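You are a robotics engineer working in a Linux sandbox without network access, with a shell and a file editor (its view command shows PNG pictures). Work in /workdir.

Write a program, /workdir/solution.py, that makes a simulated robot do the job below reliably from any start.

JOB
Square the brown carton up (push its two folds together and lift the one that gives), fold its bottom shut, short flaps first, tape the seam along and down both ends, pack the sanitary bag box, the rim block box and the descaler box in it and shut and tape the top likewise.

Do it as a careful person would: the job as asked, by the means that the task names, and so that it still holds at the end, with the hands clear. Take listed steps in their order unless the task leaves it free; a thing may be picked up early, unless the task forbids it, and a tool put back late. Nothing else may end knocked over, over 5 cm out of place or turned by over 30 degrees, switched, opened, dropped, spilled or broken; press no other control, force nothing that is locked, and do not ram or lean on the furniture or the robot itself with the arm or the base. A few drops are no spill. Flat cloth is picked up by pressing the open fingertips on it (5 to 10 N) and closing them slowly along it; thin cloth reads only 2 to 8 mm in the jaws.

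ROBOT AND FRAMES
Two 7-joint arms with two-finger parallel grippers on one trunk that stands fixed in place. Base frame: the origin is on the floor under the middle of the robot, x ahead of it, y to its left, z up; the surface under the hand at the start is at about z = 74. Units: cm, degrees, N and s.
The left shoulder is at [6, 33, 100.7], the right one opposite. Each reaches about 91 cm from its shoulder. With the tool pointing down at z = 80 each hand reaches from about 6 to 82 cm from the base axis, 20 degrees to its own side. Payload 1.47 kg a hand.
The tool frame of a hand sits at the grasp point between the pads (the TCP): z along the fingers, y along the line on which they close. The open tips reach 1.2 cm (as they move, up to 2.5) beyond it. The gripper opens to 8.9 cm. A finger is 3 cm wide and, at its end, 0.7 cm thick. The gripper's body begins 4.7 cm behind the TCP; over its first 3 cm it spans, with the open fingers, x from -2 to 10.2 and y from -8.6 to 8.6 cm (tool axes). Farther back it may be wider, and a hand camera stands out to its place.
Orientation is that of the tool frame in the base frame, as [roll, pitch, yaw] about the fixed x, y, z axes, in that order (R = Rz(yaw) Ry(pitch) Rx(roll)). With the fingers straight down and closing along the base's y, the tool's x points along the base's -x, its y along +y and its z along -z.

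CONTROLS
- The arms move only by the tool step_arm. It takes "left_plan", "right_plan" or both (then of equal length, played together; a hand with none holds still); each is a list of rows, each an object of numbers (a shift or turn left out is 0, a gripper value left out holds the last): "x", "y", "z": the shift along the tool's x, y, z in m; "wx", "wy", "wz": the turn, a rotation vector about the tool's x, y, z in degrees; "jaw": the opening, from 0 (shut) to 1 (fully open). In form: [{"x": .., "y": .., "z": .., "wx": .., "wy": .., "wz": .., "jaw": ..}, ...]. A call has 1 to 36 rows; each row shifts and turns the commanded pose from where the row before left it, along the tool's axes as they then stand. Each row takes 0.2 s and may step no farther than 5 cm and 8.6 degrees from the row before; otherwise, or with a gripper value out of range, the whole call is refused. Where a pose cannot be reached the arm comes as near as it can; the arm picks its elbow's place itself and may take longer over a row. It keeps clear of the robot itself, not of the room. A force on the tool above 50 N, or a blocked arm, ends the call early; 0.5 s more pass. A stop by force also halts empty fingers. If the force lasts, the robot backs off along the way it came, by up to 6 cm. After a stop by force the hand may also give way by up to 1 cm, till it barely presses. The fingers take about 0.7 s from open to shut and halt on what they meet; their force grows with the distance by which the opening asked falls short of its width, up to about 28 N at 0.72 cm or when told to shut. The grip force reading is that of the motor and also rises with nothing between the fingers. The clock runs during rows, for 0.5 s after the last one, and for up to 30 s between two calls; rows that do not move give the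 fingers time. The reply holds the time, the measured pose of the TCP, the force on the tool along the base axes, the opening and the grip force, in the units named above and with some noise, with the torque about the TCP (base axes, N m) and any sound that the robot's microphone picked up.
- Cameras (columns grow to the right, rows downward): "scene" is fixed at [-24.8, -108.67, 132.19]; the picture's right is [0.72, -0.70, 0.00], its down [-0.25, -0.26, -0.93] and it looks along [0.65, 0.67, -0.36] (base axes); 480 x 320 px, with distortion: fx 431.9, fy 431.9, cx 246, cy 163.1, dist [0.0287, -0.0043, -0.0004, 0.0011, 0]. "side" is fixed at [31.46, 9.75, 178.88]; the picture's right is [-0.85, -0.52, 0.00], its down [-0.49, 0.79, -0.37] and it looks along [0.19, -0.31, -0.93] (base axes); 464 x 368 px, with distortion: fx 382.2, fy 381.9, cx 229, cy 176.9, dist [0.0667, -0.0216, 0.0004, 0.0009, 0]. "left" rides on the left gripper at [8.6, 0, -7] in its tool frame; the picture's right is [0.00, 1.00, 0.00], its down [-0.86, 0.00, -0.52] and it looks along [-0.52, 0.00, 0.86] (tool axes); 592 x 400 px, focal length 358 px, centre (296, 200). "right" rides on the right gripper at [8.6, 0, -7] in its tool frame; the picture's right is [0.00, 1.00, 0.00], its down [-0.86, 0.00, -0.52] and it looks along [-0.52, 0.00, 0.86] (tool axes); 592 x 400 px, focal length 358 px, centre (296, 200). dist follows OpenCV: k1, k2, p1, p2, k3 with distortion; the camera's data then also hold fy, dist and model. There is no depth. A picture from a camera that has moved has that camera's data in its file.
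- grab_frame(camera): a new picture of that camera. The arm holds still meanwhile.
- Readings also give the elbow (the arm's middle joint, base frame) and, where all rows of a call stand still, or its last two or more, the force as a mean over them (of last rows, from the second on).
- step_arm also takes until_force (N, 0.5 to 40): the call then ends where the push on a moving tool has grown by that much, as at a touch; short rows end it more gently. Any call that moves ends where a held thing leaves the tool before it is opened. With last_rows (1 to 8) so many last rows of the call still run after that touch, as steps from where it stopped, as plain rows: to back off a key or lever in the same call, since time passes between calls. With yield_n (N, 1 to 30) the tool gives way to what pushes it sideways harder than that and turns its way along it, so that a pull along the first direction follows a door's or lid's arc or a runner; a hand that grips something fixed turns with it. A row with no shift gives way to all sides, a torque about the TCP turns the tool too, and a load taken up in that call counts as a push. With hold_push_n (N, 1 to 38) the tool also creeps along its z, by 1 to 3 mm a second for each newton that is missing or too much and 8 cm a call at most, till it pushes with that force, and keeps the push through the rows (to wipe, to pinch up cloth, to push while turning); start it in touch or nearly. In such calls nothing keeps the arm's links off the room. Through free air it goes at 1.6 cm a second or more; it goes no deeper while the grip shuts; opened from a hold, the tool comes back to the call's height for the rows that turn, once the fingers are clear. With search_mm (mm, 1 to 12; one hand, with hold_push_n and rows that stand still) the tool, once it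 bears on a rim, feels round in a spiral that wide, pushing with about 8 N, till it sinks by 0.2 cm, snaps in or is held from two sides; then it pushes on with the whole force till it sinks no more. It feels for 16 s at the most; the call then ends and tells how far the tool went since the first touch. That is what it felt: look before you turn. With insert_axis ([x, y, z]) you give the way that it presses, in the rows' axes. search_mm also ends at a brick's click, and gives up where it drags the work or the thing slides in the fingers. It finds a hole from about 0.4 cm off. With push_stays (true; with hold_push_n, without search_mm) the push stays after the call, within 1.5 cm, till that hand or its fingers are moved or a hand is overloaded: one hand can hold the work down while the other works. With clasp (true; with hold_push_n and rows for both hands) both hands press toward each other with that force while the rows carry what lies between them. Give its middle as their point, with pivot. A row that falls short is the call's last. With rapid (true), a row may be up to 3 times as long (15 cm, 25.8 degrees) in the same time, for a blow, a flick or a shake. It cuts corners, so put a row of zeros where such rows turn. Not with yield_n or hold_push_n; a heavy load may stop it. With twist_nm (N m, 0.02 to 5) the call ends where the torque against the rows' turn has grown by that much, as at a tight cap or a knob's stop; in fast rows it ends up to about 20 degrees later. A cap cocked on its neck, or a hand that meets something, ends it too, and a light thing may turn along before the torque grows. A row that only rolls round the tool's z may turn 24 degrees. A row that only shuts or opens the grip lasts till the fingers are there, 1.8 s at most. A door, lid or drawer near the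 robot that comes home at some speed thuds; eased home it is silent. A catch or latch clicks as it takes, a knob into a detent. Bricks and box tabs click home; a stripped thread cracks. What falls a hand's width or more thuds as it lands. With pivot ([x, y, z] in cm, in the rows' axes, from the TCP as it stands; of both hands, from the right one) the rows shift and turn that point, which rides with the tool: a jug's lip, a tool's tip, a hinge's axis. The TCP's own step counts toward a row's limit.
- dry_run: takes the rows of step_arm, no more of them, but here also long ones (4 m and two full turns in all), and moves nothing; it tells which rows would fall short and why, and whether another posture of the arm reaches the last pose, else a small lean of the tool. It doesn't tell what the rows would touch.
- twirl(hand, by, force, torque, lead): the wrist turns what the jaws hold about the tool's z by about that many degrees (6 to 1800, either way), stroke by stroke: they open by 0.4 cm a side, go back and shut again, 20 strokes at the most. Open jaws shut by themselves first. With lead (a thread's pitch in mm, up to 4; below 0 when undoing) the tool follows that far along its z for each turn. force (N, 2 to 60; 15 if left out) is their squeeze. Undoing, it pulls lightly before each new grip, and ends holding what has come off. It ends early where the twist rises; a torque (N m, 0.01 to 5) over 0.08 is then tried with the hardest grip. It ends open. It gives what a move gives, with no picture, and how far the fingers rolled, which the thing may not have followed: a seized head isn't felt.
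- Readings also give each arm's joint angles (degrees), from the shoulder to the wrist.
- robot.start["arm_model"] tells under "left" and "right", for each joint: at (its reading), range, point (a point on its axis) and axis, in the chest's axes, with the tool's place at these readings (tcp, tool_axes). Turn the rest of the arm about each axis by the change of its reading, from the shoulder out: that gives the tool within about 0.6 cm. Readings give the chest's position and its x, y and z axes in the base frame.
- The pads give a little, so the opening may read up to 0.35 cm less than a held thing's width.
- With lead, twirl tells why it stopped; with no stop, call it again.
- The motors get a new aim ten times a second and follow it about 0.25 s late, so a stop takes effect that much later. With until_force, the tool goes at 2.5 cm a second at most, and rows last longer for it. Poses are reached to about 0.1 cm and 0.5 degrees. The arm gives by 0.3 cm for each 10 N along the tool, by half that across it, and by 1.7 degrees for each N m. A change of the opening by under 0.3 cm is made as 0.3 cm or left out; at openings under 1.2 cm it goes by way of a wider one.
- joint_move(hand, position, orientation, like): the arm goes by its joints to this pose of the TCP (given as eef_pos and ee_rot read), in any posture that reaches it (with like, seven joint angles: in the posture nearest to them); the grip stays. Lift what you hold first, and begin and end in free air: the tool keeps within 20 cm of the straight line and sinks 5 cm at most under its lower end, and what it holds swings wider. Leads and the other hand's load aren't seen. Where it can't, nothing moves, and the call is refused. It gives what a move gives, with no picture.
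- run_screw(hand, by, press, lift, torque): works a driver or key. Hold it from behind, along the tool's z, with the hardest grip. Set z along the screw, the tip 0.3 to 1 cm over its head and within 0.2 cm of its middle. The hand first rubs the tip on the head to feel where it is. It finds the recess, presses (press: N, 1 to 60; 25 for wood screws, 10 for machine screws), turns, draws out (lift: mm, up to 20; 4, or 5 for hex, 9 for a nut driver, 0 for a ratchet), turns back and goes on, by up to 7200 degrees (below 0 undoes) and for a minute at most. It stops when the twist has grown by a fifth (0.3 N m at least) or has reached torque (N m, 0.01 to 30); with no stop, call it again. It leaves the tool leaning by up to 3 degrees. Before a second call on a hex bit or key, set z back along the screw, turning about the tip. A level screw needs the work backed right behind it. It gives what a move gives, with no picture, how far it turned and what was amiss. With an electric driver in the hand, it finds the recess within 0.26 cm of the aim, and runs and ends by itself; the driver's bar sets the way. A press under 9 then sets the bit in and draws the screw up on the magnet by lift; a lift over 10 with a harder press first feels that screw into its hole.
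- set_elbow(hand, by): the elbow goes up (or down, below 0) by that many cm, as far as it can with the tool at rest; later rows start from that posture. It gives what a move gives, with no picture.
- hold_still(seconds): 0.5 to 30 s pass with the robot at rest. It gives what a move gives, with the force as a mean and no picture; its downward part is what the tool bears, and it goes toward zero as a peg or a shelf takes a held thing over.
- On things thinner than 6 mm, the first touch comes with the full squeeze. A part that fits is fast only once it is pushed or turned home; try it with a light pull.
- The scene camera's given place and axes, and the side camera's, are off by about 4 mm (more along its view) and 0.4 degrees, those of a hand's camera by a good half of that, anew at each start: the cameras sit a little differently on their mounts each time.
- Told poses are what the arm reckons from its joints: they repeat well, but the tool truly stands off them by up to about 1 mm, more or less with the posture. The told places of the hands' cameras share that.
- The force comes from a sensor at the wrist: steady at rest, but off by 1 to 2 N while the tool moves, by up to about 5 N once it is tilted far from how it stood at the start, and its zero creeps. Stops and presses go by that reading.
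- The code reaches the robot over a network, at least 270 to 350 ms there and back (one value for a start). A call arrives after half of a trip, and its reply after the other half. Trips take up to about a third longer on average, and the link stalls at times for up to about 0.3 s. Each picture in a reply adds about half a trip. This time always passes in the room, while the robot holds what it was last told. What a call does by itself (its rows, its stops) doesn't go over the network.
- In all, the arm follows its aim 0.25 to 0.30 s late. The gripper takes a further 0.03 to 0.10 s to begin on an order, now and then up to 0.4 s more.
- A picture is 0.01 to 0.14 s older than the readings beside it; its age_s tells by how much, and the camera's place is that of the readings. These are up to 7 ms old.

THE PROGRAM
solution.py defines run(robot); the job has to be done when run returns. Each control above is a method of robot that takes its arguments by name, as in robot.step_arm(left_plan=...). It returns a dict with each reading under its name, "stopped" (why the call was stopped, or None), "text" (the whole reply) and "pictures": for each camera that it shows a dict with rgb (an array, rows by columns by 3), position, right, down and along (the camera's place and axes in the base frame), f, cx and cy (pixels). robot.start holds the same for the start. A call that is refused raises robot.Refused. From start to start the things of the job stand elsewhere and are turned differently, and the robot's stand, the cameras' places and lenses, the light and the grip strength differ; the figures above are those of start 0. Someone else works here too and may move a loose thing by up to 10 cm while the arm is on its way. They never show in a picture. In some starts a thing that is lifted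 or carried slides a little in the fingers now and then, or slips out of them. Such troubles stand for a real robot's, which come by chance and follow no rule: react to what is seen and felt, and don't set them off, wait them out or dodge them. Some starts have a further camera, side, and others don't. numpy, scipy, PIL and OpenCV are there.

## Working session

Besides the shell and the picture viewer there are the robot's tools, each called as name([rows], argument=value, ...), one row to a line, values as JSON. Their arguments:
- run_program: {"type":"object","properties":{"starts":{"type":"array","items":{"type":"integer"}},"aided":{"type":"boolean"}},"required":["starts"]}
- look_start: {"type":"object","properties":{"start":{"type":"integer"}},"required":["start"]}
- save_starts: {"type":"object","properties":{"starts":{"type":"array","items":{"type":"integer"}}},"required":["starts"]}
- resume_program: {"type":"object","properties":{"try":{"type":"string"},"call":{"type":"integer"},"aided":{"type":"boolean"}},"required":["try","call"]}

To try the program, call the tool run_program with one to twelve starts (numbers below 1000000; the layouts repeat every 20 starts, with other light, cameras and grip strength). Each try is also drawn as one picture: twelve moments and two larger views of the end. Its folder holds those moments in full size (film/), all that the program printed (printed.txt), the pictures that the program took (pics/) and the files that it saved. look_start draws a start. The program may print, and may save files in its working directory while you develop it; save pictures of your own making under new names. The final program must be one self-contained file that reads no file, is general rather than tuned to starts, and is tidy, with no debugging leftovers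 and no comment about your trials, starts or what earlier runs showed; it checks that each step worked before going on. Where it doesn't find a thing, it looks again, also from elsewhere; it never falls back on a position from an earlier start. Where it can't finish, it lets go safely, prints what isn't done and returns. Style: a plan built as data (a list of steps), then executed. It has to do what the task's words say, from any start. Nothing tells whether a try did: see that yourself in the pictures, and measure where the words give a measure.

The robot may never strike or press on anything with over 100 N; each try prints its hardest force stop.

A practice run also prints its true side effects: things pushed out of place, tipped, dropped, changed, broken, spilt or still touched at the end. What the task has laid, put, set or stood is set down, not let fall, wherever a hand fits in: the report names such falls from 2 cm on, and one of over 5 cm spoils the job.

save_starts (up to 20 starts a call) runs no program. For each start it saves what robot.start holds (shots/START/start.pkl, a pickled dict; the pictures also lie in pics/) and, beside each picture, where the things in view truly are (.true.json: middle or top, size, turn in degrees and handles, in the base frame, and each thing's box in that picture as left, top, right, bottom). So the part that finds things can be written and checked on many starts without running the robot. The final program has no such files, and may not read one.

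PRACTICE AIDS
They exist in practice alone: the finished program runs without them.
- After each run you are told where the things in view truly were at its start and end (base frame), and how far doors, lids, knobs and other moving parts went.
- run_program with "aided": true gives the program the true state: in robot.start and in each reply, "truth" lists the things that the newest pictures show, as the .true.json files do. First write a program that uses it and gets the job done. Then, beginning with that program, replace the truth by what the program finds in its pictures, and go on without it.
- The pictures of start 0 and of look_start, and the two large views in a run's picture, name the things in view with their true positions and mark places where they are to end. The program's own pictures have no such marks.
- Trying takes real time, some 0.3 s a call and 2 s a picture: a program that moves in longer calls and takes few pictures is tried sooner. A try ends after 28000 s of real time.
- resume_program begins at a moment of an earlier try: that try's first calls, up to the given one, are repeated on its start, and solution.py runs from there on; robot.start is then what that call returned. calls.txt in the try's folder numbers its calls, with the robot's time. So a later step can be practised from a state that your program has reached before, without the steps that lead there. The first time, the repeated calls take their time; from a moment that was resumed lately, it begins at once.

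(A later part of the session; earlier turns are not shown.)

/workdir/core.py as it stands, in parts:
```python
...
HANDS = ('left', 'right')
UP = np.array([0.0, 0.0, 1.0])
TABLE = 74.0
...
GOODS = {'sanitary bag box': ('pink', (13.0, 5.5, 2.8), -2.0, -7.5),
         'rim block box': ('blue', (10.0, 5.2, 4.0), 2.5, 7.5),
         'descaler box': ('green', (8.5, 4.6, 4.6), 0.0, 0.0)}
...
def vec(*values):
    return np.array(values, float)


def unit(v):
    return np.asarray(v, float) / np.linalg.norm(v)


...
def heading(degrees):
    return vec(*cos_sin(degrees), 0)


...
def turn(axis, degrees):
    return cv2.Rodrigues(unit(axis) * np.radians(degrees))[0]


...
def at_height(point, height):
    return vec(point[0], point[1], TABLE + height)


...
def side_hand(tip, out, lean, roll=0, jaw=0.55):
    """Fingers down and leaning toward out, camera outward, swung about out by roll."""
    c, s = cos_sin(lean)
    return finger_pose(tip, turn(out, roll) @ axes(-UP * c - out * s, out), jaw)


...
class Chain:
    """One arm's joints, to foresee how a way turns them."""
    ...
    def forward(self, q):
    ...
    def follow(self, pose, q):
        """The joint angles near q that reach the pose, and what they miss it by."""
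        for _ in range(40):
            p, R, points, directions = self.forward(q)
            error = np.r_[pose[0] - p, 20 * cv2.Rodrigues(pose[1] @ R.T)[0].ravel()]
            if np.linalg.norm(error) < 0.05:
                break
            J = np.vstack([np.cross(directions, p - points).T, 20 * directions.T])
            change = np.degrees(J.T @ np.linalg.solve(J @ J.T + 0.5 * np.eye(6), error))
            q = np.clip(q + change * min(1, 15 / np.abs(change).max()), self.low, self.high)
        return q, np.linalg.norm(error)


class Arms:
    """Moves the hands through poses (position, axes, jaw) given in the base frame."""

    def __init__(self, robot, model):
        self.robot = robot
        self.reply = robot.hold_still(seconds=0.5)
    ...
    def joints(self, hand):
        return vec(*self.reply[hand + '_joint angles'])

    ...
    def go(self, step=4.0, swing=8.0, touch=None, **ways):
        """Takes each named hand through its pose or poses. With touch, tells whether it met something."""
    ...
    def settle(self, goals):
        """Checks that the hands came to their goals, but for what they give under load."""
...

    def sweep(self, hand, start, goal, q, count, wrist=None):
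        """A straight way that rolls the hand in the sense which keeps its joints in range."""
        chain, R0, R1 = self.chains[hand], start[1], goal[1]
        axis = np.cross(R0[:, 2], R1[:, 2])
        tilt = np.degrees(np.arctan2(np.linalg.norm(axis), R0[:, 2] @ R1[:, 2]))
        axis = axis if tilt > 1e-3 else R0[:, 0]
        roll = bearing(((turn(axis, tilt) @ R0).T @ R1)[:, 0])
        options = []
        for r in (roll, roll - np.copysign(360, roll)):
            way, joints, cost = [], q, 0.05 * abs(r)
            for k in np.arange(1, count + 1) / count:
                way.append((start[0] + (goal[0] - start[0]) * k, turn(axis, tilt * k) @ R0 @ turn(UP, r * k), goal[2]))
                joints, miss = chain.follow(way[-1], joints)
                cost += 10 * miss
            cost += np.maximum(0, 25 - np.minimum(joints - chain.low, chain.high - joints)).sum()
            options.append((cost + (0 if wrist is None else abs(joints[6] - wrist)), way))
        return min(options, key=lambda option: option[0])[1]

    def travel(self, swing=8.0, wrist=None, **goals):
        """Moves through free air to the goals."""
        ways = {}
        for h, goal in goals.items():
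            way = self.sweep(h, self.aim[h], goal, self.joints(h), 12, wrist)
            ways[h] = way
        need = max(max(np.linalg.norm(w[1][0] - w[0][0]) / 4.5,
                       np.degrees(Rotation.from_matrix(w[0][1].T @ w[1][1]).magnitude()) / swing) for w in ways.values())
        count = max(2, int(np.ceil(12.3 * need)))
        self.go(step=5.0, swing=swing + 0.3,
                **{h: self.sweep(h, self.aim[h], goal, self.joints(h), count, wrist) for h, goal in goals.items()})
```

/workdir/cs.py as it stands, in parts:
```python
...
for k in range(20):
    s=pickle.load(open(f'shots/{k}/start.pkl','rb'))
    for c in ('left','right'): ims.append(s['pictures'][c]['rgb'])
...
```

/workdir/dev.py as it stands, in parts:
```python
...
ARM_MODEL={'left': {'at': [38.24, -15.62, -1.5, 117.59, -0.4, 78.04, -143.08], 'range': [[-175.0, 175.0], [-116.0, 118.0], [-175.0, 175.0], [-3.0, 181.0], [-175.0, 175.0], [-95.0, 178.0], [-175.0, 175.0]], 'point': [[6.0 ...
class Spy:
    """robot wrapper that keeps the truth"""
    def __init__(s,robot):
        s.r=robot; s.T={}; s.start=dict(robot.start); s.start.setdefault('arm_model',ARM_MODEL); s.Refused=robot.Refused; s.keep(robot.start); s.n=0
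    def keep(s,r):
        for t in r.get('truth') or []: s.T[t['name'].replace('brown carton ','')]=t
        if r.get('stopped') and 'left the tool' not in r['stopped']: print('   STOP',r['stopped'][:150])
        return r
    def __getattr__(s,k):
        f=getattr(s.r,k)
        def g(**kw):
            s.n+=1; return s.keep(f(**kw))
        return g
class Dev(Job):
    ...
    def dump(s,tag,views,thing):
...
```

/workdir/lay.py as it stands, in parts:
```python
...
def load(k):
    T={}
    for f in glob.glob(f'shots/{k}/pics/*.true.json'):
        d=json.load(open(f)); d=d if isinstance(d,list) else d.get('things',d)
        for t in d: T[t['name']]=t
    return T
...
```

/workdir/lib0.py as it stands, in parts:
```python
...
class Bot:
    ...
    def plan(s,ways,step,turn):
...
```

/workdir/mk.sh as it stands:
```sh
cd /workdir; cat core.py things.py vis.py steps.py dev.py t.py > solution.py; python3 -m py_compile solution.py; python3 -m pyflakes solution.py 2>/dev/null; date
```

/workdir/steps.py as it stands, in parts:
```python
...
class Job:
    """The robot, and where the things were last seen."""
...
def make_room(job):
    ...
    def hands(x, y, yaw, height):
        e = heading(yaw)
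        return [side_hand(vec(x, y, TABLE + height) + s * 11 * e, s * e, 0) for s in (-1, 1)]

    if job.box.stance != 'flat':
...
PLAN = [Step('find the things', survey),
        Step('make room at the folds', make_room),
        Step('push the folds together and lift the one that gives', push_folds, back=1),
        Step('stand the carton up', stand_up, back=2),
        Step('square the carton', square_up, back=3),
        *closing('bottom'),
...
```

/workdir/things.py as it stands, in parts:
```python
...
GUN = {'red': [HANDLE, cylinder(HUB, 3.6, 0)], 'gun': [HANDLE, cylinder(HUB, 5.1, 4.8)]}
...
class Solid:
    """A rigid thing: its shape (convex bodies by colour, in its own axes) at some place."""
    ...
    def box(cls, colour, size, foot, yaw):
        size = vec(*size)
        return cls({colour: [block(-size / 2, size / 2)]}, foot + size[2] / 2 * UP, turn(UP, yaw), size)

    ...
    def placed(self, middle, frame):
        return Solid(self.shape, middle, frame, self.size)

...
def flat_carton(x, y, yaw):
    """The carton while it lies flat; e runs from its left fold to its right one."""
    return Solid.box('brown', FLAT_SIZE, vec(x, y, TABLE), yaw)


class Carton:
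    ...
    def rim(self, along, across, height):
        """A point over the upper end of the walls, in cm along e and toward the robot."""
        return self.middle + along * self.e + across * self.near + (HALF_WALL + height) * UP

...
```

run_program(starts=[1,16], aided=true)

```text
start 1: the program ran to its end; ended at 86 s after 34 calls; force stops 0; side effects: none; picture: runs/049_start1/film.png
truly, at the start (base frame, cm): brown carton middle [47.6, -11.6, 74.2], turned -108.0 degrees; sanitary bag box middle [58.8, 11.9, 75.4], turned 88.0 degrees; brown carton inside top [43.4, -10.2, 82.8], turned -108.0 degrees; rim block box middle [33.9, 16.1, 76.0], turned 83.0 degrees; descaler box middle [44.2, 9.6, 76.3], turned 77.0 degrees; brown carton left bottom flap middle [40.2, -5.4, 74.9], turned to 0.0 degrees (shut 90.0, open 0.0); brown carton back wall middle [42.4, -27.7, 75.2], turned to 178.0 degrees (shut 90.0, open 0.0); brown carton left wall middle [48.7, -8.2, 74.9], turned to 2.0 degrees (shut 90.0, open 0.0); brown carton back bottom flap middle [33.4, -24.8, 75.2], turned to 0.0 degrees (shut 90.0, open 0.0); brown carton back top flap middle [51.3, -30.6, 75.2], turned to 0.0 degrees (shut 90.0, open 0.0); brown carton front bottom flap middle [38.7, -8.7, 74.2], turned to 0.0 degrees (shut 90.0, open 0.0); brown carton left top flap middle [57.3, -11.0, 74.9], turned to 0.0 degrees (shut 90.0, open 0.0); brown carton front top flap middle [56.6, -14.5, 74.2], turned to 0.0 degrees (shut 90.0, open 0.0); red tape gun middle [50.7, -53.5, 76.9], turned -4.0 degrees
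truly, at the end (base frame, cm): brown carton middle [45.1, -14.9, 74.2], turned -92.0 degrees; sanitary bag box middle [58.8, 11.9, 75.4], turned 88.0 degrees; brown carton inside top [40.6, -14.8, 82.8], turned -92.0 degrees; rim block box middle [33.9, 16.1, 76.0], turned 83.0 degrees; descaler box middle [44.2, 9.6, 76.3], turned 77.0 degrees; brown carton back bottom flap middle [35.4, -26.8, 86.5], turned to 0.3 degrees (shut 90.0, open 0.0); brown carton back wall middle [44.8, -27.0, 86.5], turned to 135.4 degrees (shut 90.0, open 0.0); brown carton left bottom flap middle [36.3, -8.6, 80.5], turned to 0.1 degrees (shut 90.0, open 0.0); brown carton right bottom flap middle [35.6, -32.9, 80.2], turned to 0.0 degrees (shut 90.0, open 0.0); brown carton front bottom flap middle [35.7, -14.7, 74.2], turned to 0.7 degrees (shut 90.0, open 0.0); brown carton left wall middle [45.3, -8.9, 80.5], turned to 44.6 degrees (shut 90.0, open 0.0); brown carton right wall middle [44.6, -33.1, 80.2], turned to 44.6 degrees (shut 90.0, open 0.0); brown carton back top flap middle [54.2, -27.3, 86.5], turned to 0.2 degrees (shut 90.0, open 0.0); brown carton left top flap middle [54.2, -9.1, 80.5], turned to 0.1 degrees (shut 90.0, open 0.0); brown carton right top flap middle [53.6, -33.3, 80.2], turned to -0.0 degrees (shut 90.0, open 0.0); brown carton front top flap middle [54.5, -15.2, 74.2], turned to 0.3 degrees (shut 90.0, open 0.0)
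truly, parts that move: brown carton left bottom flap turns from 90 (shut) to 0 (open) degrees: 0 at the start, 0 to 0.1 on the way, 0.1 at the end; brown carton back wall turns from 90 (shut) to 0 (open) degrees: 178 at the start, 74.1 to 178 on the way, 135.4 at the end; brown carton left wall turns from 90 (shut) to 0 (open) degrees: 2 at the start, 2 to 105.9 on the way, 44.6 at the end; brown carton back bottom flap turns from 90 (shut) to 0 (open) degrees: 0 at the start, 0 to 0.3 on the way, 0.3 at the end; brown carton back top flap turns from 90 (shut) to 0 (open) degrees: 0 at the start, 0 to 0.2 on the way, 0.2 at the end; brown carton front bottom flap turns from 90 (shut) to 0 (open) degrees: 0 at the start, 0 to 0.7 on the way, 0.7 at the end; brown carton left top flap turns from 90 (shut) to 0 (open) degrees: 0 at the start, 0 to 0.1 on the way, 0.1 at the end; brown carton front top flap turns from 90 (shut) to 0 (open) degrees: 0 at the start, 0 to 0.3 on the way, 0.3 at the end
## find the things call 1 t=1
cal left 9 [ 0.1 -0.1  0.  -0.5 -0.  -0. ] 4.3
cal right 3 [-0.3  0.1  0.   0.   0.  -0. ] 0.5
  saw1 flat a0.97 err[ 0.  -0.1] -0.3  | C[ 45.  -19.6  74.7] e252 az-0.0 th2 b:0,?,0,0 t:0,0,0,0
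  sanitary [58.9 11.9 75.4] 89 a0.96 err[0.1 0.  0. ] 0.7
  rim bloc [33.9 16.1 76. ] 83 a0.92 err[-0. -0.  0.] 0.3
  descaler [44.2  9.5 76.3] 77 a0.97 err[-0.  -0.1  0. ] -0.4
  red tape [ 50.5 -53.7  76.9] -4 a0.87 err[-0.1 -0.2  0. ] 0.2
## make room at the folds call 10 t=20
drag [ 45.  -19.8 251.7] [ 44.  -22.3 268. ] [4.7 2.2]
  pressed 31 L[-2  3  8] R[-4 -2 15] w5.0,5.1 C[ 45.  -19.6  74.7] e252 az-0.0 th2 b:0,0,0,0 t:0,0,0,0 
  saw2 flat a0.97 err[-0.  -0.1] 0.2  | C[ 44.1 -21.9  74.7] e268 az-0.0 th2 b:0,0,0,0 t:0,0,0,0
## push the folds together and lift the one that gives call 19 t=40
  touch 51 L[-1 10  4] R[ 1 -9 -1] w4.9,4.9 C[ 44.1 -21.9  74.7] e268 az-0.0 th2 b:0,0,0,0 t:0,0,0,0 
  crack 54 L[ 0 25  0] R[  0 -25   0] w4.9,4.9 C[ 44.2 -21.8  75.5] e268 az-0.0 th6 b:0,0,0,0 t:0,0,0,0 
  open 61 L[0 2 0] R[ 0 -2  0] w4.9,4.9 C[ 44.2 -22.   89.6] e268 az-0.0 th106 b:0,0,0,0 t:0,0,0,0 
  saw3 lying a0.98 err[-0.1 -0.3] 0.2 th47 [4 1 3 2] | C[ 45.  -20.9  80.3] e268 az-0.0 th45 b:0,0,0,0 t:0,0,0,0
## stand the carton up call 31 t=78
TROUBLE the left hand fell short by 13.3 cm and 0 degrees
  trouble 86 L[0 0 0] R[0 0 0] w6.2,8.9 C[ 45.  -20.9  80.3] e268 az-0.0 th45 b:0,0,0,0 t:0,0,0,0 
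   q [-21 -69  88 147  -2 -29  -9] [ 34 -61 -43 127  -7  69   8]

start 16: the program ran to its end; ended at 44 s after 18 calls; force stops 0; side effects: none; picture: runs/049_start16/film.png
truly, at the start (base frame, cm): brown carton middle [45.6, -15.7, 74.2], turned -53.0 degrees; sanitary bag box middle [63.4, 8.9, 75.4], turned -72.0 degrees; brown carton inside top [42.0, -18.3, 82.8], turned -53.0 degrees; rim block box middle [38.1, 8.8, 76.0], turned 109.0 degrees; descaler box middle [49.7, 10.8, 76.3], turned 111.0 degrees; brown carton back bottom flap middle [48.2, -34.9, 75.2], turned to 0.0 degrees (shut 90.0, open 0.0); brown carton front bottom flap middle [38.1, -21.3, 74.2], turned to 0.0 degrees (shut 90.0, open 0.0); brown carton left bottom flap middle [36.3, -18.2, 74.9], turned to 0.0 degrees (shut 90.0, open 0.0); brown carton back wall middle [55.8, -29.3, 75.2], turned to 178.0 degrees (shut 90.0, open 0.0); brown carton left wall middle [43.5, -12.9, 74.9], turned to 2.0 degrees (shut 90.0, open 0.0); brown carton right bottom flap middle [50.7, -37.5, 74.5], turned to -0.0 degrees (shut 90.0, open 0.0); brown carton right wall middle [57.9, -32.1, 74.5], turned to 2.0 degrees (shut 90.0, open 0.0); brown carton back top flap middle [63.3, -23.6, 75.2], turned to 0.0 degrees (shut 90.0, open 0.0); brown carton front top flap middle [53.1, -10.0, 74.2], turned to 0.0 degrees (shut 90.0, open 0.0); brown carton left top flap middle [50.7, -7.5, 74.9], turned to 0.0 degrees (shut 90.0, open 0.0)
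truly, at the end (base frame, cm): brown carton middle [45.3, -15.0, 74.2], turned -89.0 degrees; sanitary bag box middle [63.4, 8.9, 75.4], turned -72.0 degrees; brown carton inside top [40.8, -15.1, 82.8], turned -89.0 degrees; rim block box middle [38.1, 8.8, 76.0], turned 109.0 degrees; descaler box middle [49.7, 10.8, 76.3], turned 111.0 degrees; brown carton left wall middle [45.2, -11.5, 74.9], turned to 2.0 degrees (shut 90.0, open 0.0); brown carton right wall middle [45.6, -35.5, 74.5], turned to 2.0 degrees (shut 90.0, open 0.0); brown carton back wall middle [45.5, -32.0, 75.2], turned to 178.0 degrees (shut 90.0, open 0.0); brown carton left bottom flap middle [36.2, -11.6, 74.9], turned to 0.0 degrees (shut 90.0, open 0.0); brown carton right bottom flap middle [36.6, -35.6, 74.5], turned to -0.0 degrees (shut 90.0, open 0.0); brown carton left top flap middle [54.2, -11.3, 74.9], turned to 0.0 degrees (shut 90.0, open 0.0); brown carton back bottom flap middle [36.1, -32.1, 75.2], turned to 0.0 degrees (shut 90.0, open 0.0); brown carton front bottom flap middle [35.9, -15.1, 74.2], turned to 0.0 degrees (shut 90.0, open 0.0); brown carton front top flap middle [54.6, -14.9, 74.2], turned to 0.0 degrees (shut 90.0, open 0.0); brown carton right top flap middle [54.6, -35.4, 74.5], turned to -0.0 degrees (shut 90.0, open 0.0); brown carton back top flap middle [54.9, -31.8, 75.2], turned to 0.0 degrees (shut 90.0, open 0.0)
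truly, parts that move: brown carton back bottom flap turns from 90 (shut) to 0 (open) degrees: 0 at the start, 0 to 0 on the way, 0 at the end; brown carton front bottom flap turns from 90 (shut) to 0 (open) degrees: 0 at the start, 0 to 0 on the way, 0 at the end; brown carton left bottom flap turns from 90 (shut) to 0 (open) degrees: 0 at the start, 0 to 0 on the way, 0 at the end; brown carton back wall turns from 90 (shut) to 0 (open) degrees: 178 at the start, 178 to 178 on the way, 178 at the end; brown carton left wall turns from 90 (shut) to 0 (open) degrees: 2 at the start, 2 to 2 on the way, 2 at the end; brown carton right bottom flap turns from 90 (shut) to 0 (open) degrees: -0 at the start, -0 to -0 on the way, -0 at the end; brown carton right wall turns from 90 (shut) to 0 (open) degrees: 2 at the start, 2 to 2 on the way, 2 at the end; brown carton back top flap turns from 90 (shut) to 0 (open) degrees: 0 at the start, 0 to 0 on the way, 0 at the end
## find the things call 1 t=1
cal left 9 [-0.   0.2  0.1  0.1  0.2 -0. ] 0.5
cal right 3 [ 0.   0.  -0.1 -0.1  0.1  0. ] 1.4
  saw1 flat a0.97 err[-0. -0.] -0.1  | C[ 50.7 -22.5  74.7] e307 az-0.0 th2 b:0,0,0,0 t:0,?,0,0
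  sanitary [63.4  9.  75.4] 108 a0.97 err[0.1 0.1 0. ] -0.0
  rim bloc [38.1  8.8 76. ] 109 a0.81 err[-0.  0.  0.] 0.0
  descaler [49.8 10.9 76.3] 110 a0.89 err[0.1 0.1 0. ] -0.6
  red tape [ 55.  -61.8  76.9] 20 a0.88 err[-0.1  0.2  0. ] 0.4
## make room at the folds call 10 t=18
drag [ 50.7 -22.5 306.8] [ 44.7 -23.5 268. ] [5.3 2.3]
  pressed 36 L[-2  3  8] R[-4  1 14] w4.9,5.0 C[ 50.6 -22.6  74.7] e307 az-0.0 th2 b:0,0,0,0 t:0,0,0,0 
TROUBLE the left hand fell short by 6.8 cm and 8 degrees and the right hand fell short by 4.7 cm and 0 degrees
  trouble 44 L[0 0 0] R[0 0 0] w4.9,4.9 C[ 45.4 -23.5  74.7] e271 az-0.0 th2 b:0,0,0,0 t:0,0,0,0 
   q [  -6   89   91   94  -89   90 -175] [ 49   4 -53 147   7  31  82]
```

```bash
cd /workdir
python3 - <<'E'
s=open('dev.py').read()
s=s.replace("s.n+=1; return s.keep(f(**kw))","""s.n+=1; r=s.keep(f(**kw))
            pickle.dump((s.n,k,kw,{a:b for a,b in r.items() if a not in ('pictures','truth')}),open('log.pkl','ab')); return r""")
open('dev.py','w').write(s)
E
cat > lg.py <<'E'
import pickle,sys,numpy as np
def log(run):
    f=open(f'runs/{run}/log.pkl','rb'); L=[]
    while True:
        try: L.append(pickle.load(f))
        except EOFError: return L
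if __name__=='__main__':
    a,b=(int(sys.argv[2]),int(sys.argv[3])) if len(sys.argv)>2 else (0,9999)
    I=lambda v:' '.join(f'{x:4.0f}' for x in v)
    for n,k,kw,r in log(sys.argv[1]):
        if a<=n<=b and k!='grab_frame': print(n,k[:6],max([len(v) for v in kw.values() if isinstance(v,list)]+[0]),'|',I(r['left_joint angles']),'e',I(r['left_elbow']),'|',I(r['right_joint angles']),'e',I(r['right_elbow']),(r['stopped'] or '')[:40])
E
sh mk.sh; cat runs/049_start16/calls.txt | head -24 | cut -c1-150; cat ikt.py | head -30
```

```text
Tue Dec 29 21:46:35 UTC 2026
1 1.2 s hold_still
2 5.0 s step_arm
3 5.4 s grab_frame
4 6.0 s grab_frame
5 9.9 s step_arm
6 10.2 s grab_frame
7 10.8 s grab_frame
8 17.7 s step_arm
9 18.1 s grab_frame
10 18.7 s grab_frame
11 30.8 s step_arm
12 32.9 s step_arm
13 34.6 s step_arm
14 36.4 s step_arm
15 40.9 s step_arm
16 42.6 s step_arm
17 43.8 s step_arm
18 44.1 s grab_frame
from lib0 import *
A={h:Arm(m) for h,m in MODEL.items()}
def best(h,p,R,n=14):
    rng=np.random.default_rng(0); out=[]
    for k in range(n):
        s=V(rng.uniform(-30,100),rng.uniform(-30,50),rng.uniform(-60,60),rng.uniform(50,140),rng.uniform(-120,120),rng.uniform(-60,120),rng.uniform(-150,150))
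        q,e=A[h].ik(p,R,s,it=80)
        if e<0.1: out.append((np.minimum(q-A[h].lo,A[h].hi-q).min(),q,A[h].fk(q)[2]))
    out.sort(key=lambda t:-t[0]); return out
if __name__=='__main__':
  for h,p,R in [('right',V(50,-20,95),frame((0,1,0),UP)),('right',V(30,-20,95),frame((0,1,0),(-1,0,1))),('right',V(58,-20,108),frame((0,1,0),UP)),('left',V(36,-5,83),frame((1,0,0),UP)),('left',V(36,-5,83),frame((1,0,-0.5),UP))]:
    print(h,p)
    for m,q,P in best(h,p,R)[:3]: print('  ',int(m),q.round(),'elbow',P[3].round(),'wrist',P[5].round())
```

run_program(starts=[16], aided=true)

```text
start 16: the program ran to its end; ended at 43 s after 18 calls; force stops 0; side effects: none; picture: runs/050_start16/film.png
truly, at the start (base frame, cm): brown carton middle [45.6, -15.7, 74.2], turned -53.0 degrees; sanitary bag box middle [63.4, 8.9, 75.4], turned -72.0 degrees; brown carton inside top [42.0, -18.3, 82.8], turned -53.0 degrees; rim block box middle [38.1, 8.8, 76.0], turned 109.0 degrees; descaler box middle [49.7, 10.8, 76.3], turned 111.0 degrees; brown carton back bottom flap middle [48.2, -34.9, 75.2], turned to 0.0 degrees (shut 90.0, open 0.0); brown carton front bottom flap middle [38.1, -21.3, 74.2], turned to 0.0 degrees (shut 90.0, open 0.0); brown carton left bottom flap middle [36.3, -18.2, 74.9], turned to 0.0 degrees (shut 90.0, open 0.0); brown carton back wall middle [55.8, -29.3, 75.2], turned to 178.0 degrees (shut 90.0, open 0.0); brown carton left wall middle [43.5, -12.9, 74.9], turned to 2.0 degrees (shut 90.0, open 0.0); brown carton right bottom flap middle [50.7, -37.5, 74.5], turned to -0.0 degrees (shut 90.0, open 0.0); brown carton right wall middle [57.9, -32.1, 74.5], turned to 2.0 degrees (shut 90.0, open 0.0); brown carton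 back top flap middle [63.3, -23.6, 75.2], turned to 0.0 degrees (shut 90.0, open 0.0); brown carton front top flap middle [53.1, -10.0, 74.2], turned to 0.0 degrees (shut 90.0, open 0.0); brown carton left top flap middle [50.7, -7.5, 74.9], turned to 0.0 degrees (shut 90.0, open 0.0)
truly, at the end (base frame, cm): brown carton middle [45.3, -15.0, 74.2], turned -89.0 degrees; sanitary bag box middle [63.4, 8.9, 75.4], turned -72.0 degrees; brown carton inside top [40.9, -15.1, 82.8], turned -89.0 degrees; rim block box middle [38.1, 8.8, 76.0], turned 109.0 degrees; descaler box middle [49.7, 10.8, 76.3], turned 111.0 degrees; brown carton left wall middle [45.3, -11.5, 74.9], turned to 2.0 degrees (shut 90.0, open 0.0); brown carton right wall middle [45.7, -35.5, 74.5], turned to 2.0 degrees (shut 90.0, open 0.0); brown carton back wall middle [45.7, -32.0, 75.2], turned to 178.0 degrees (shut 90.0, open 0.0); brown carton left bottom flap middle [36.3, -11.7, 74.9], turned to 0.0 degrees (shut 90.0, open 0.0); brown carton right bottom flap middle [36.7, -35.7, 74.5], turned to -0.0 degrees (shut 90.0, open 0.0); brown carton back bottom flap middle [36.3, -32.2, 75.2], turned to 0.0 degrees (shut 90.0, open 0.0); brown carton left top flap middle [54.2, -11.3, 74.9], turned to 0.0 degrees (shut 90.0, open 0.0); brown carton front bottom flap middle [35.9, -15.2, 74.2], turned to 0.0 degrees (shut 90.0, open 0.0); brown carton front top flap middle [54.7, -14.8, 74.2], turned to 0.0 degrees (shut 90.0, open 0.0); brown carton right top flap middle [54.7, -35.3, 74.5], turned to -0.0 degrees (shut 90.0, open 0.0); brown carton back top flap middle [55.0, -31.8, 75.2], turned to 0.0 degrees (shut 90.0, open 0.0)
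truly, parts that move: brown carton back bottom flap turns from 90 (shut) to 0 (open) degrees: 0 at the start, 0 to 0 on the way, 0 at the end; brown carton front bottom flap turns from 90 (shut) to 0 (open) degrees: 0 at the start, 0 to 0 on the way, 0 at the end; brown carton left bottom flap turns from 90 (shut) to 0 (open) degrees: 0 at the start, 0 to 0 on the way, 0 at the end; brown carton back wall turns from 90 (shut) to 0 (open) degrees: 178 at the start, 178 to 178 on the way, 178 at the end; brown carton left wall turns from 90 (shut) to 0 (open) degrees: 2 at the start, 2 to 2 on the way, 2 at the end; brown carton right bottom flap turns from 90 (shut) to 0 (open) degrees: -0 at the start, -0 to -0 on the way, -0 at the end; brown carton right wall turns from 90 (shut) to 0 (open) degrees: 2 at the start, 2 to 2 on the way, 2 at the end; brown carton back top flap turns from 90 (shut) to 0 (open) degrees: 0 at the start, 0 to 0 on the way, 0 at the end
## find the things call 1 t=1
cal left 9 [-0.   0.2  0.1  0.1  0.2 -0. ] 0.7
cal right 3 [ 0.   0.  -0.1 -0.1  0.1  0. ] 1.5
  saw1 flat a0.97 err[ 0.  -0.1] -0.0  | C[ 50.7 -22.5  74.7] e307 az-0.0 th2 b:0,0,0,0 t:0,?,0,0
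  sanitary [63.5  9.  75.4] 108 a0.97 err[0.1 0.1 0. ] 0.2
  rim bloc [38.   8.8 76. ] 109 a0.81 err[-0.1  0.   0. ] -0.3
  descaler [49.8 10.9 76.3] 111 a0.89 err[0.1 0.1 0. ] -0.5
  red tape [ 55.  -61.8  76.9] 20 a0.89 err[-0.1  0.2  0. ] 0.5
## make room at the folds call 10 t=17
drag [ 50.7 -22.6 306.9] [ 44.7 -23.6 268. ] [5.3 2.4]
  pressed 35 L[-2  3  9] R[-4  0 14] w4.9,5.0 C[ 50.8 -22.6  74.7] e307 az-0.0 th2 b:0,0,0,0 t:0,0,0,0 
TROUBLE the left hand fell short by 6.8 cm and 8 degrees and the right hand fell short by 4.6 cm and 0 degrees
  trouble 43 L[0 0 0] R[0 0 0] w4.9,4.9 C[ 45.5 -23.5  74.7] e271 az-0.0 th2 b:0,0,0,0 t:0,0,0,0 
   q [  -6   87   89   95  -87   88 -176] [ 50   4 -54 147   7  31  82]
```

```bash
cd /workdir && python3 lg.py 050_start16; python3 - <<'E'
from lg import log
L=log('050_start16')
for n in (8,11,15,16,17): print(L[n-1][3]['text'][:420].replace('\n',' | '),'\n')
exec(open('dev.py').read().split('class Spy')[0].replace('np.set','#'))
for h in ('left','right'): print({k:v for k,v in ARM_MODEL[h].items()})
E
```

```text
1 hold_s 0 |   40  -13   -1  112   -0   81 -141 e    5   34  130 |   87  -48  -55  126  -38   87 -135 e    9  -53  122 
2 step_a 13 |   25  -15  -12  114   28   75  -84 e    4   35  130 |   87  -43  -87   81  -12  101  -91 e   10  -53  122 
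5 step_a 12 |    3  -31   27  116   -2   65   31 e   -5   31  128 |   22  -38  -30  119  -16   64   -4 e   -6  -41  127 
8 step_a 13 |  -12    6   40  111   -4   65  119 e   14   31  129 |    6   33  -48   82   25   76   46 e   25  -35  123 
11 step_a 36 |   -6   46   73   95  -45   74 -111 e   28   30  120 |   32   16  -39  110   12   58   46 e   18  -29  128 
12 step_a 6 |   -0   54   76   89  -53   79 -152 e   30   28  117 |   34   17  -37  111   12   56   45 e   18  -29  128 
13 step_a 3 |    2   62   68   94  -61   68 -148 e   33   27  113 |   31   29  -32  116   23   42   38 e   23  -26  124 
14 step_a 4 |    2   63   66   94  -63   66 -148 e   33   27  112 |   30   31  -31  115   24   40   37 e   24  -26  124 
15 step_a 18 |   -6   92   93   94  -92   93 -176 e   36   31  100 |   46   10  -48  146   18   26   74 e   15  -29  129 
16 step_a 4 |   -6   89   91   94  -89   90 -176 e   36   31  101 |   49    7  -52  147   11   29   79 e   14  -31  129 stopped in row 2 (right hand): the held 
17 step_a 4 |   -6   87   89   95  -87   88 -176 e   36   31  102 |   50    4  -54  147    7   31   82 e   13  -32  130 
clock: 17.1 | left_eef_pos: [50.41, 11.28, 97.06] | left_ee_rot: [-179.9, 0.1, 89.9] | left_contact_force: [-0.2, 0.1, 0.1] | left_ft_torque: [-0.03, -0.03, -0.02] | left_gripper_width: 8.88 | left_grasp_force: 0.0 | left_joint angles: [-12.4, 6.0, 39.9, 110.8, -4.1, 64.7, 119.0] | left_elbow: [13.58, 31.2, 129.4] | right_eef_pos: [58.17, -61.88, 96.99] | right_ee_rot: [180.0, 0.2, -90.0] | right_contact_force: [-0.1, -0.2, 0.3] | right_ft_ 

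clock: 29.6 | left_eef_pos: [44.31, -9.17, 91.27] | left_ee_rot: [-179.9, 0.0, 173.1] | left_contact_force: [-0.4, 0.2, -0.1] | left_ft_torque: [-0.05, -0.07, 0.0] | left_gripper_width: 4.89 | left_grasp_force: 0.0 | left_joint angles: [-5.7, 45.7, 72.6, 94.9, -45.2, 74.1, -111.4] | left_elbow: [28.5, 30.2, 119.99] | right_eef_pos: [58.17, -36.74, 91.2] | right_ee_rot: [-179.9, 0.0, -58.6] | right_contact_force: [0.1, -0.5, 0.0] | right_ft_ 

clock: 39.7 | left_eef_pos: [44.78, -11.03, 77.39] | left_ee_rot: [179.7, 0.6, 95.8] | left_contact_force: [1.2, -0.7, 7.2] | left_ft_torque: [-0.13, -0.12, -0.08] | left_gripper_width: 4.97 | left_grasp_force: 1.4 | left_joint angles: [-5.8, 91.5, 93.1, 94.3, -91.6, 92.7, -175.8] | left_elbow: [35.7, 30.8, 100.2] | right_eef_pos: [44.93, -35.98, 77.47] | right_ee_rot: [-178.4, 0.2, -91.9] | right_contact_force: [5.3, 1.2, 12.2] | right_ft_ 

clock: 41.5 | left_eef_pos: [44.75, -11.0, 77.38] | left_ee_rot: [179.8, 0.6, 96.0] | left_contact_force: [0.1, -0.1, 1.4] | left_ft_torque: [-0.01, -0.07, 0.01] | left_gripper_width: 4.89 | left_grasp_force: 0.1 | left_joint angles: [-6.0, 88.9, 90.9, 94.3, -89.0, 90.2, -175.7] | left_elbow: [35.71, 30.91, 101.4] | left hand out of reach, approached as far as the arm can: row 1 (row 1: joint 7 at its end (1 is at the shoulder); short 

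clock: 42.6 | left_eef_pos: [44.67, -10.86, 77.47] | left_ee_rot: [179.8, 0.5, 96.0] | left_contact_force: [-0.1, 0.1, 0.1] | left_ft_torque: [-0.02, -0.04, -0.01] | left_gripper_width: 4.89 | left_grasp_force: 0.1 | left_joint angles: [-6.2, 86.8, 89.2, 94.6, -87.0, 88.5, -175.7] | left_elbow: [35.7, 31.01, 102.32] | left hand out of reach, approached as far as the arm can: row 1 (row 1: joint 7 at its end (1 is at the shoulder); sho 

{'at': [38.24, -15.62, -1.5, 117.59, -0.4, 78.04, -143.08], 'range': [[-175.0, 175.0], [-116.0, 118.0], [-175.0, 175.0], [-3.0, 181.0], [-175.0, 175.0], [-95.0, 178.0], [-175.0, 175.0]], 'point': [[6.0, 33.0, 0.0], [6.0, 33.0, 0.0], [-0.2, 37.88, 28.22], [3.86, 34.86, 29.63], [31.98, 13.83, 30.11], [31.98, 13.83, 30.11], [38.05, 9.27, 20.4]], 'axis': [[0.0, 0.0, -1.0], [0.619, 0.7854, 0.0], [0.2115, -0.1667, -0.9631], [0.599, 0.8007, -0.0071], [-0.7825, 0.5871, 0.2075], [0.6001, 0.7999, -0.0002], [0.0004, 0.0, 1.0]], 'slides': [False, False, False, False, False, False, False], 'tcp': [38.05, 9.27, 5.42], 'tool_axes': [[-1.0, -0.0008, 0.0004], [-0.0008, 1.0, 0.0], [-0.0004, 0.0, -1.0]]}
{'at': [81.67, -28.91, -46.37, 114.3, -20.56, 86.78, -139.69], 'range': [[-175.0, 175.0], [-116.0, 118.0], [-175.0, 175.0], [-3.0, 181.0], [-175.0, 175.0], [-95.0, 178.0], [-175.0, 175.0]], 'point': [[6.0, -33.0, 0.0], [6.0, -33.0, 0.0], [3.95, -47.02, 25.65], [8.17, -44.43, 27.4], [36.31, -24.11, 32.72], [36.31, -24.11, 32.72], [42.11, -19.2, 23.02]], 'axis': [[0.0, 0.0, 1.0], [-0.9895, 0.1448, 0.0], [-0.07, -0.4784, 0.8754], [-0.591, 0.7268, 0.3499], [0.7612, 0.6461, -0.0562], [-0.6471, 0.7624, -0.0008], [0.0005, -0.0006, -1.0]], 'slides': [False, False, False, False, False, False, False], 'tcp': [42.11, -19.21, 8.04], 'tool_axes': [[-1.0, -0.0003, -0.0005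], [-0.0003, 1.0, -0.0006], [0.0005, -0.0006, -1.0]]}
```

```bash
cd /workdir && cat > kp.py <<'E'
import sys
from lg import log
exec(open('core.py').read()); exec(open('dev.py').read().split('class Spy')[0])
def pose(r,h): return vec(*r[h+'_eef_pos']),Rotation.from_euler('xyz',r[h+'_ee_rot'],degrees=True).as_matrix()
L=log(sys.argv[1]); r0=L[0][3]
import pickle
model=pickle.load(open(f'shots/{int(sys.argv[1].split("start")[1])%20}/start.pkl','rb'))['arm_model']
C={h:Chain(model[h],vec(*r0['chest position']),np.array(r0['chest axes'])) for h in HANDS}
prev=r0
for n,k,kw,r in L[1:]:
    if k=='step_arm':
        for h in HANDS:
            rows=kw.get(h+'_plan')
            if not rows or len(rows)<5: continue
            q=vec(*prev[h+'_joint angles']); p,R=C[h].forward(q)[:2]
            for row in rows:
                d=vec(*[row.get(a,0) for a in 'xyz'])*100; w=np.radians([row.get(a,0) for a in ('wx','wy','wz')])
                for f in (.25,.5,.75,1): q,m=C[h].follow((p+R@d*f,R@cv2.Rodrigues(w*f)[0]),q)
                p,R=p+R@d,R@cv2.Rodrigues(w)[0]
            print(n,h[0],'from',vec(*prev[h+'_joint angles']).round().astype(int),'pred',q.round().astype(int),'real',vec(*r[h+'_joint angles']).round().astype(int))
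    if 'left_joint angles' in r: prev=r
E
python3 kp.py 050_start16
```

```text
2 l from [  40  -13   -1  112    0   81 -141] pred [ 25 -15 -13 114  28  75 -83] real [ 25 -15 -12 114  28  75 -84]
2 r from [  87  -48  -55  126  -38   87 -135] pred [ 87 -44 -87  81 -12 101 -91] real [ 87 -43 -87  81 -12 101 -91]
5 l from [ 25 -15 -12 114  28  75 -84] pred [  3 -31  27 116  -1  65  30] real [  3 -31  27 116  -2  65  31]
5 r from [ 87 -43 -87  81 -12 101 -91] pred [ 23 -38 -30 118 -16  64  -4] real [ 22 -38 -30 119 -16  64  -4]
8 l from [  3 -31  27 116  -2  65  31] pred [-13   6  41 111  -4  64 119] real [-12   6  40 111  -4  65 119]
8 r from [ 22 -38 -30 119 -16  64  -4] pred [  6  32 -47  83  24  75  47] real [  6  33 -48  82  25  76  46]
11 l from [-12   6  40 111  -4  65 119] pred [  -6   46   73   95  -45   74 -112] real [  -6   46   73   95  -45   74 -111]
11 r from [  6  33 -48  82  25  76  46] pred [ 33  17 -41 109  13  58  45] real [ 32  16 -39 110  12  58  46]
12 l from [  -6   46   73   95  -45   74 -111] pred [   0   54   76   89  -53   79 -152] real [   0   54   76   89  -53   79 -152]
12 r from [ 32  16 -39 110  12  58  46] pred [ 35  17 -37 111  12  56  45] real [ 34  17 -37 111  12  56  45]
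15 l from [   2   63   66   94  -63   66 -148] pred [  -5   90   92   93  -90   91 -175] real [  -6   92   93   94  -92   93 -176]
15 r from [ 30  31 -31 115  24  40  37] pred [ 47  10 -50 146  17  28  75] real [ 46  10 -48 146  18  26  74]
```

```bash
cd /workdir
cat > ks.py <<'E'
"""offline kinematic run of the whole plan"""
import sys,pickle,re as _re
from lay import load
src=''.join(open(f).read() for f in ('core.py','things.py','vis.py','steps.py'))
exec('\n'.join(l for l in src.split('\n') if not l.endswith('#D')))
np.set_printoptions(precision=1,suppress=True,linewidth=190)
GUNS={0:(55.7,-52.6,-8),2:(45.6,-47.3,1),4:(46,-52.2,8),6:(50.4,-57.9,1),7:(50,-52.2,-7),8:(55.5,-47.9,1),9:(52.2,-60,-5),10:(55.2,-57.7,1),11:(45.6,-55.4,-7),12:(50.7,-42.2,1),16:(55,-61.8,20),1:(50.7,-53.5,-4),3:(46.8,-52.1,6),5:(51.1,-49.4,-5),17:(45.5,-52.9,0),19:(48,-51.3,3)}
def segdist(a,b,c,d):
    P=np.linspace(a,b,9); Q=np.linspace(c,d,9); return np.linalg.norm(P[:,None]-Q[None],axis=2).min()
class Fake:
    Refused=KeyError
    def __init__(s,k):
        s.start=st=pickle.load(open(f'shots/{k}/start.pkl','rb'))
        s.C={h:Chain(st['arm_model'][h],vec(*st['chest position']),np.array(st['chest axes'])) for h in HANDS}
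        s.q={h:vec(*st[h+'_joint angles']) for h in HANDS}; s.cmd={h:s.C[h].forward(s.q[h])[:2] for h in HANDS}; s.t=0; s.reset(); s.trace=[]
    def reset(s): s.m=dict(miss=np.zeros(2),lim=np.full(2,999.),j=[0,0],j3=np.zeros(2),arms=99,ez=np.full(2,999.),base=np.full(2,99.),reach=np.zeros(2),close=np.full(2,99.),ey=np.zeros(2),ex=np.full(2,99.))
    def links(s,h):
        p,R,P,D=s.C[h].forward(s.q[h]); return [(P[0],P[3]),(P[3],P[5]),(P[6],p-5*R[:,2]),(P[5],P[6])],P
    def meas(s,miss):
        m=s.m; Ls=[]
        for i,h in enumerate(HANDS):
            q=s.q[h]; c=s.C[h]; mar=np.minimum(q-c.low,c.high-q); m['miss'][i]=max(m['miss'][i],miss.get(h,0))
            if mar.min()<m['lim'][i]: m['lim'][i]=mar.min(); m['j'][i]=int(mar.argmin())+1
            L,P=s.links(h); Ls.append(L); m['ez'][i]=min(m['ez'][i],P[3][2]); m['ey'][i]=max(m['ey'][i],abs(P[3][1])); m['ex'][i]=min(m['ex'][i],P[3][0]); d=np.linalg.norm(P[5]-P[0]); m['reach'][i]=max(m['reach'][i],d); m['close'][i]=min(m['close'][i],d)
            m['j3'][i]=max(m['j3'][i],abs(q[2]))
            m['base'][i]=min(m['base'][i],*[segdist(*l,vec(6,y,74),vec(6,y,100.7)) for l in L[2:] for y in (33,-33)])
        m['arms']=min(m['arms'],*[segdist(*a,*b) for a in Ls[0] for b in Ls[1]])
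    def reply(s):
        r={'chest position':s.start['chest position'],'chest axes':s.start['chest axes'],'text':'','stopped':None,'clock':s.t}
        for h in HANDS:
            p,R,P,_=s.C[h].forward(s.q[h]); r.update({h+'_eef_pos':p,h+'_ee_rot':Rotation.from_matrix(R).as_euler('xyz',degrees=True),h+'_joint angles':s.q[h],h+'_contact_force':np.zeros(3),h+'_gripper_width':2,h+'_grasp_force':9,h+'_elbow':P[3]})
        return r
    def hold_still(s,seconds): s.t+=seconds; return s.reply()
    def step_arm(s,left_plan=None,right_plan=None,until_force=None):
        plans={h:p for h,p in zip(HANDS,(left_plan,right_plan)) if p}
        for i in range(len(next(iter(plans.values())))):
            miss={}
            for h,rows in plans.items():
                row=rows[i]; p,R=s.cmd[h]; d=vec(*[row.get(a,0) for a in 'xyz'])*100; w=np.radians([row.get(a,0) for a in ('wx','wy','wz')])
                assert np.linalg.norm(d)<5.001 and np.degrees(np.linalg.norm(w))<8.601
                s.cmd[h]=(p+R@d,R@cv2.Rodrigues(w)[0]); s.q[h],miss[h]=s.C[h].follow(s.cmd[h],s.q[h])
            s.t+=0.2
            if i%2: s.meas(miss)
        s.meas(miss); s.t+=1
        if V>1: print('     ',s.q['left'].round().astype(int),s.q['right'].round().astype(int),len(rows),sys._getframe(2).f_code.co_name,sys._getframe(3).f_code.co_name)
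        return s.reply()
    def set_elbow(s,hand,by):
        c=s.C[hand]; z0=c.forward(s.q[hand])[2][3][2]
        for _ in range(80):
            p,R,P,D=c.forward(s.q[hand]); J=np.vstack([np.cross(D,p-P).T,20*D.T]); n=np.linalg.svd(J)[2][-1]*3
            best=max((c.follow(s.cmd[hand],np.clip(s.q[hand]+k*n,c.low,c.high))[0] for k in (-1,1)),key=lambda q:np.sign(by)*c.forward(q)[2][3][2])
            z=c.forward(best)[2][3][2]
            if np.sign(by)*(z-P[3][2])<0.005 or abs(z-z0)>abs(by): break
            s.q[hand]=best; s.meas({})
        s.t+=2
        if V>1: print('      elbow',hand,s.q[hand].round().astype(int))
        return s.reply()
def check(c,t): pass
def runk(k):
    global spot_good,spot_gun,spot_carton,taped
    T=load(k); R=Fake(k); job=Job(R); E=job.eyes
    m=(vec(*T['brown carton']['centre'])+vec(*T['brown carton back wall']['centre']))/2; flat=flat_carton(m[0],m[1],T['brown carton']['yaw'])
    goods={n:Solid.box(GOODS[n][0],GOODS[n][1],at_height(T[n]['centre'],0),T[n]['yaw']) for n in GOODS}
    g=GUNS.get(k,(m[0]+5,m[1]-32,0)); gun=Solid(GUN,vec(g[0],g[1],76.9),turn(UP,g[2]))
    Solid.refit=lambda s,*a:s; E.look=lambda h:None; E.calibrate=lambda h,v,t:v; E.in_hand=lambda h,t,g:g; taped=lambda *a:1
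    spot_good=lambda v,n,floor=0:goods[n] if not floor else goods[n].placed(at_height(job.box.rim(GOODS[n][3],0,0),3),turn(UP,330)); spot_gun=lambda v:gun; spot_carton=lambda v,e,s:e or flat
    out=[]
    for st in PLAN:
        R.reset()
        if V>1: print(st.name)
        try: st.action(job,*st.arguments); bad=''
        except Trouble as t: bad=str(t)
        m=R.m; out.append(m)
        flag=bad or m['lim'].min()<8 or m['arms']<15 or m['base'].min()<15 or m['miss'].max()>.3 or m['ez'].min()<108 or m['close'].min()<23
        if V or flag: print(f"{k:2d} {st.name[:26]:26s} miss{m['miss']} lim{m['lim'].round()}J{m['j']} j3{m['j3'].round()} arms{m['arms']:.0f} base{m['base'].round()} ez{m['ez'].round()} ey{m['ey'].round()} reach{m['reach'].round()} close{m['close'].round()} {bad}")
        if bad: break
    print(k,'spot',job.spot[:2],'t',round(R.t))
if __name__=='__main__':
    V=int(sys.argv[1])
    for k in map(int,sys.argv[2:]): runk(k)
E
time python3 ks.py 2 1 | tail -22
```

```text
      [ -67  -64  116   75  175  -20 -112] [146 -57 -95  71 -11 106  74] 6 roll tape_seam
      [ -67  -64  116   75  175  -20 -112] [148 -55 -93  63  -9 112  76] 9 roll tape_seam
      [ -67  -64  116   75  175  -20 -112] [124 -51 -83  81  -5 113  72] 25 roll tape_seam
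      [ -50  -59  108   98  175  -12 -110] [124 -51 -83  81  -5 113  72] 13 tape_seam runk
      [ -50  -59  108   98  175  -12 -110] [ 76 -81 -67 108  -8 114  45] 36 roll tape_seam
      [ -50  -59  108   98  175  -12 -110] [ 75 -81 -67 108  -8 115  45] 1 roll tape_seam
      [ -50  -59  108   98  175  -12 -110] [ 66 -99 -76 113 -18 116  31] 25 roll tape_seam
      [ -50  -59  108   98  175  -12 -110] [ 75 -82 -70 112 -15 113  46] 11 roll tape_seam
      [ -50  -59  108   98  175  -12 -110] [ 75 -78 -64  99  -5 123  48] 10 roll tape_seam
      [ -42  -49  102  100  170  -19 -114] [ 75 -78 -64  99  -5 123  48] 5 tape_seam runk
 1 tape the bottom seam       miss[0. 0.] lim[ 0. 12.]J[5, 1] j3[117.  99.] arms10 base[15. 31.] ez[112.  98.] ey[14. 62.] reach[59. 64.] close[51. 46.] 
put the tape gun back after the bottom
      [ -42  -49  102  100  170  -19 -114] [  51 -107  -68  148  -96   74   21] 19 put_gun_back runk
      [ -42  -49  102  100  170  -19 -114] [  37 -114 -105  151 -124   61   13] 6 put_gun_back runk
      [ -42  -49  102  100  170  -19 -114] [  36 -114 -110  149 -128   58   12] 6 put_gun_back runk
      [ -42  -49  102  100  170  -19 -114] [  36 -114 -110  149 -128   58   12] 1 put_gun_back runk
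      [ -42  -49  102  100  170  -19 -114] [  35 -107  -67  156  -86   72   15] 12 put_gun_back runk
 1 put the tape gun back afte miss[0. 0.] lim[5. 2.]J[5, 2] j3[102. 110.] arms23 base[23. 24.] ez[119.  87.] ey[14. 61.] reach[51. 51.] close[51. 24.] 
check the bottom seam
      [-154  -42  175   15  175  -93 -142] [  39 -105  -28  146  -33   80   33] 8 travel look_from
 1 check the bottom seam      miss[17.2  0. ] lim[0. 7.]J[5, 2] j3[175.  56.] arms35 base[35. 26.] ez[119.  94.] ey[25. 54.] reach[65. 31.] close[51. 26.] the left hand fell short by 14.9 cm and 30 degrees
1 spot [ 44.  -22.1] t 259
real	0m5.501s
user	0m5.360s
sys	0m0.271s
```

```bash
cd /workdir && python3 - <<'E'
s=open('core.py').read()
a=s.index("    def travel(self")
s=s[:a]+'''    def travel(self, **goals):
        """Moves through free air to the goals, and lifts the elbows again where they have swung aside."""
        ways = {h: self.sweep(h, self.aim[h], goal, self.joints(h), 12) for h, goal in goals.items()}
        need = max(max(np.linalg.norm(b[0] - a[0]) / 4.5, np.degrees(Rotation.from_matrix(a[1].T @ b[1]).magnitude()) / 8)
                   for a, b, *_ in ways.values())
        count = max(2, int(np.ceil(12.3 * need)))
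        self.go(step=5.0, swing=8.3, **{h: self.sweep(h, self.aim[h], goal, self.joints(h), count) for h, goal in goals.items()})
        for h in goals:
            self.lift_elbow(h)

    def lift_elbow(self, hand):
        if self.chains[hand].swivel(self.joints(hand)) > 15:
            self.reply = self.robot.set_elbow(hand=hand, by=30)
            self.settle({hand: self.aim[hand]})
'''
s=s.replace("def sweep(self, hand, start, goal, q, count, wrist=None):","def sweep(self, hand, start, goal, q, count):")
s=s.replace("options.append((cost + (0 if wrist is None else abs(joints[6] - wrist)), way))","options.append((cost, way))")
s=s.replace('''        return q, np.linalg.norm(error)
''','''        return q, np.linalg.norm(error)

    def swivel(self, q):
        """How far the elbow has swung from its highest place about the line from shoulder to wrist."""
        shoulder, _, _, elbow, _, wrist, _ = self.forward(q)[2]
        line = wrist - shoulder
        return np.degrees(np.arccos(np.clip(unit(np.cross(line, elbow - shoulder)) @ unit(np.cross(line, UP)), -1, 1)))
''')
open('core.py','w').write(s)
s=open('steps.py').read()
s=s.replace('''        e = heading(yaw)
        return [side_hand(vec(x, y, TABLE + height) + s * 11 * e, s * e, 0) for s in (-1, 1)]
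''','''        return [side_hand(vec(x, y, TABLE + height) + s * 11 * heading(yaw), s * heading(yaw + 30 * s), 0) for s in (-1, 1)]
''')
open('steps.py','w').write(s)
E
time python3 ks.py 1 1
```

```text
 1 find the things            miss[0. 0.] lim[36.  0.]J[7, 3] j3[ 23. 175.] arms43 base[42. 40.] ez[129. 122.] ey[39. 53.] reach[46. 57.] close[42. 44.] 
 1 make room at the folds     miss[0. 0.] lim[51.  0.]J[4, 3] j3[  6. 175.] arms25 base[39. 28.] ez[120. 128.] ey[41. 36.] reach[54. 44.] close[39. 28.] 
 1 push the folds together an miss[0. 0.] lim[42.  0.]J[7, 3] j3[ 13. 175.] arms32 base[38. 31.] ez[125. 128.] ey[42. 37.] reach[46. 42.] close[38. 31.] 
 1 stand the carton up        miss[0. 0.] lim[0. 0.]J[3, 3] j3[175. 175.] arms25 base[25. 40.] ez[107. 128.] ey[46. 24.] reach[61. 43.] close[27. 42.] 
 1 square the carton          miss[0.  0.2] lim[1. 0.]J[3, 3] j3[174. 175.] arms23 base[43. 29.] ez[121. 119.] ey[38. 32.] reach[63. 43.] close[43. 34.] 
 1 fold the short bottom flap miss[0.  0.1] lim[8. 0.]J[3, 3] j3[167. 175.] arms17 base[46. 29.] ez[122. 110.] ey[31. 28.] reach[63. 41.] close[53. 29.] 
 1 fold the long bottom flaps miss[0.  0.3] lim[0. 0.]J[3, 3] j3[175. 175.] arms12 base[14. 28.] ez[117. 118.] ey[31. 36.] reach[58. 61.] close[42. 28.] 
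 1 take the tape gun for the  miss[0. 0.] lim[4. 0.]J[3, 3] j3[171. 175.] arms12 base[14. 25.] ez[117. 122.] ey[ 8. 40.] reach[56. 58.] close[56. 25.] 
 1 tape the bottom seam       miss[0. 0.] lim[4. 3.]J[3, 1] j3[171. 166.] arms13 base[14. 31.] ez[117. 120.] ey[17. 43.] reach[56. 64.] close[47. 46.] 
 1 put the tape gun back afte miss[0. 0.] lim[4. 5.]J[3, 3] j3[171. 170.] arms17 base[21. 24.] ez[126. 128.] ey[17. 41.] reach[47. 51.] close[47. 24.] 
 1 check the bottom seam      miss[17.2  0.1] lim[0. 0.]J[3, 3] j3[175. 175.] arms22 base[32. 25.] ez[119. 121.] ey[26. 18.] reach[65. 34.] close[47. 25.] the left hand fell short by 14.9 cm and 30 degrees
1 spot [ 44.  -22.1] t 282
real	0m7.500s
user	0m7.222s
sys	0m0.290s
```

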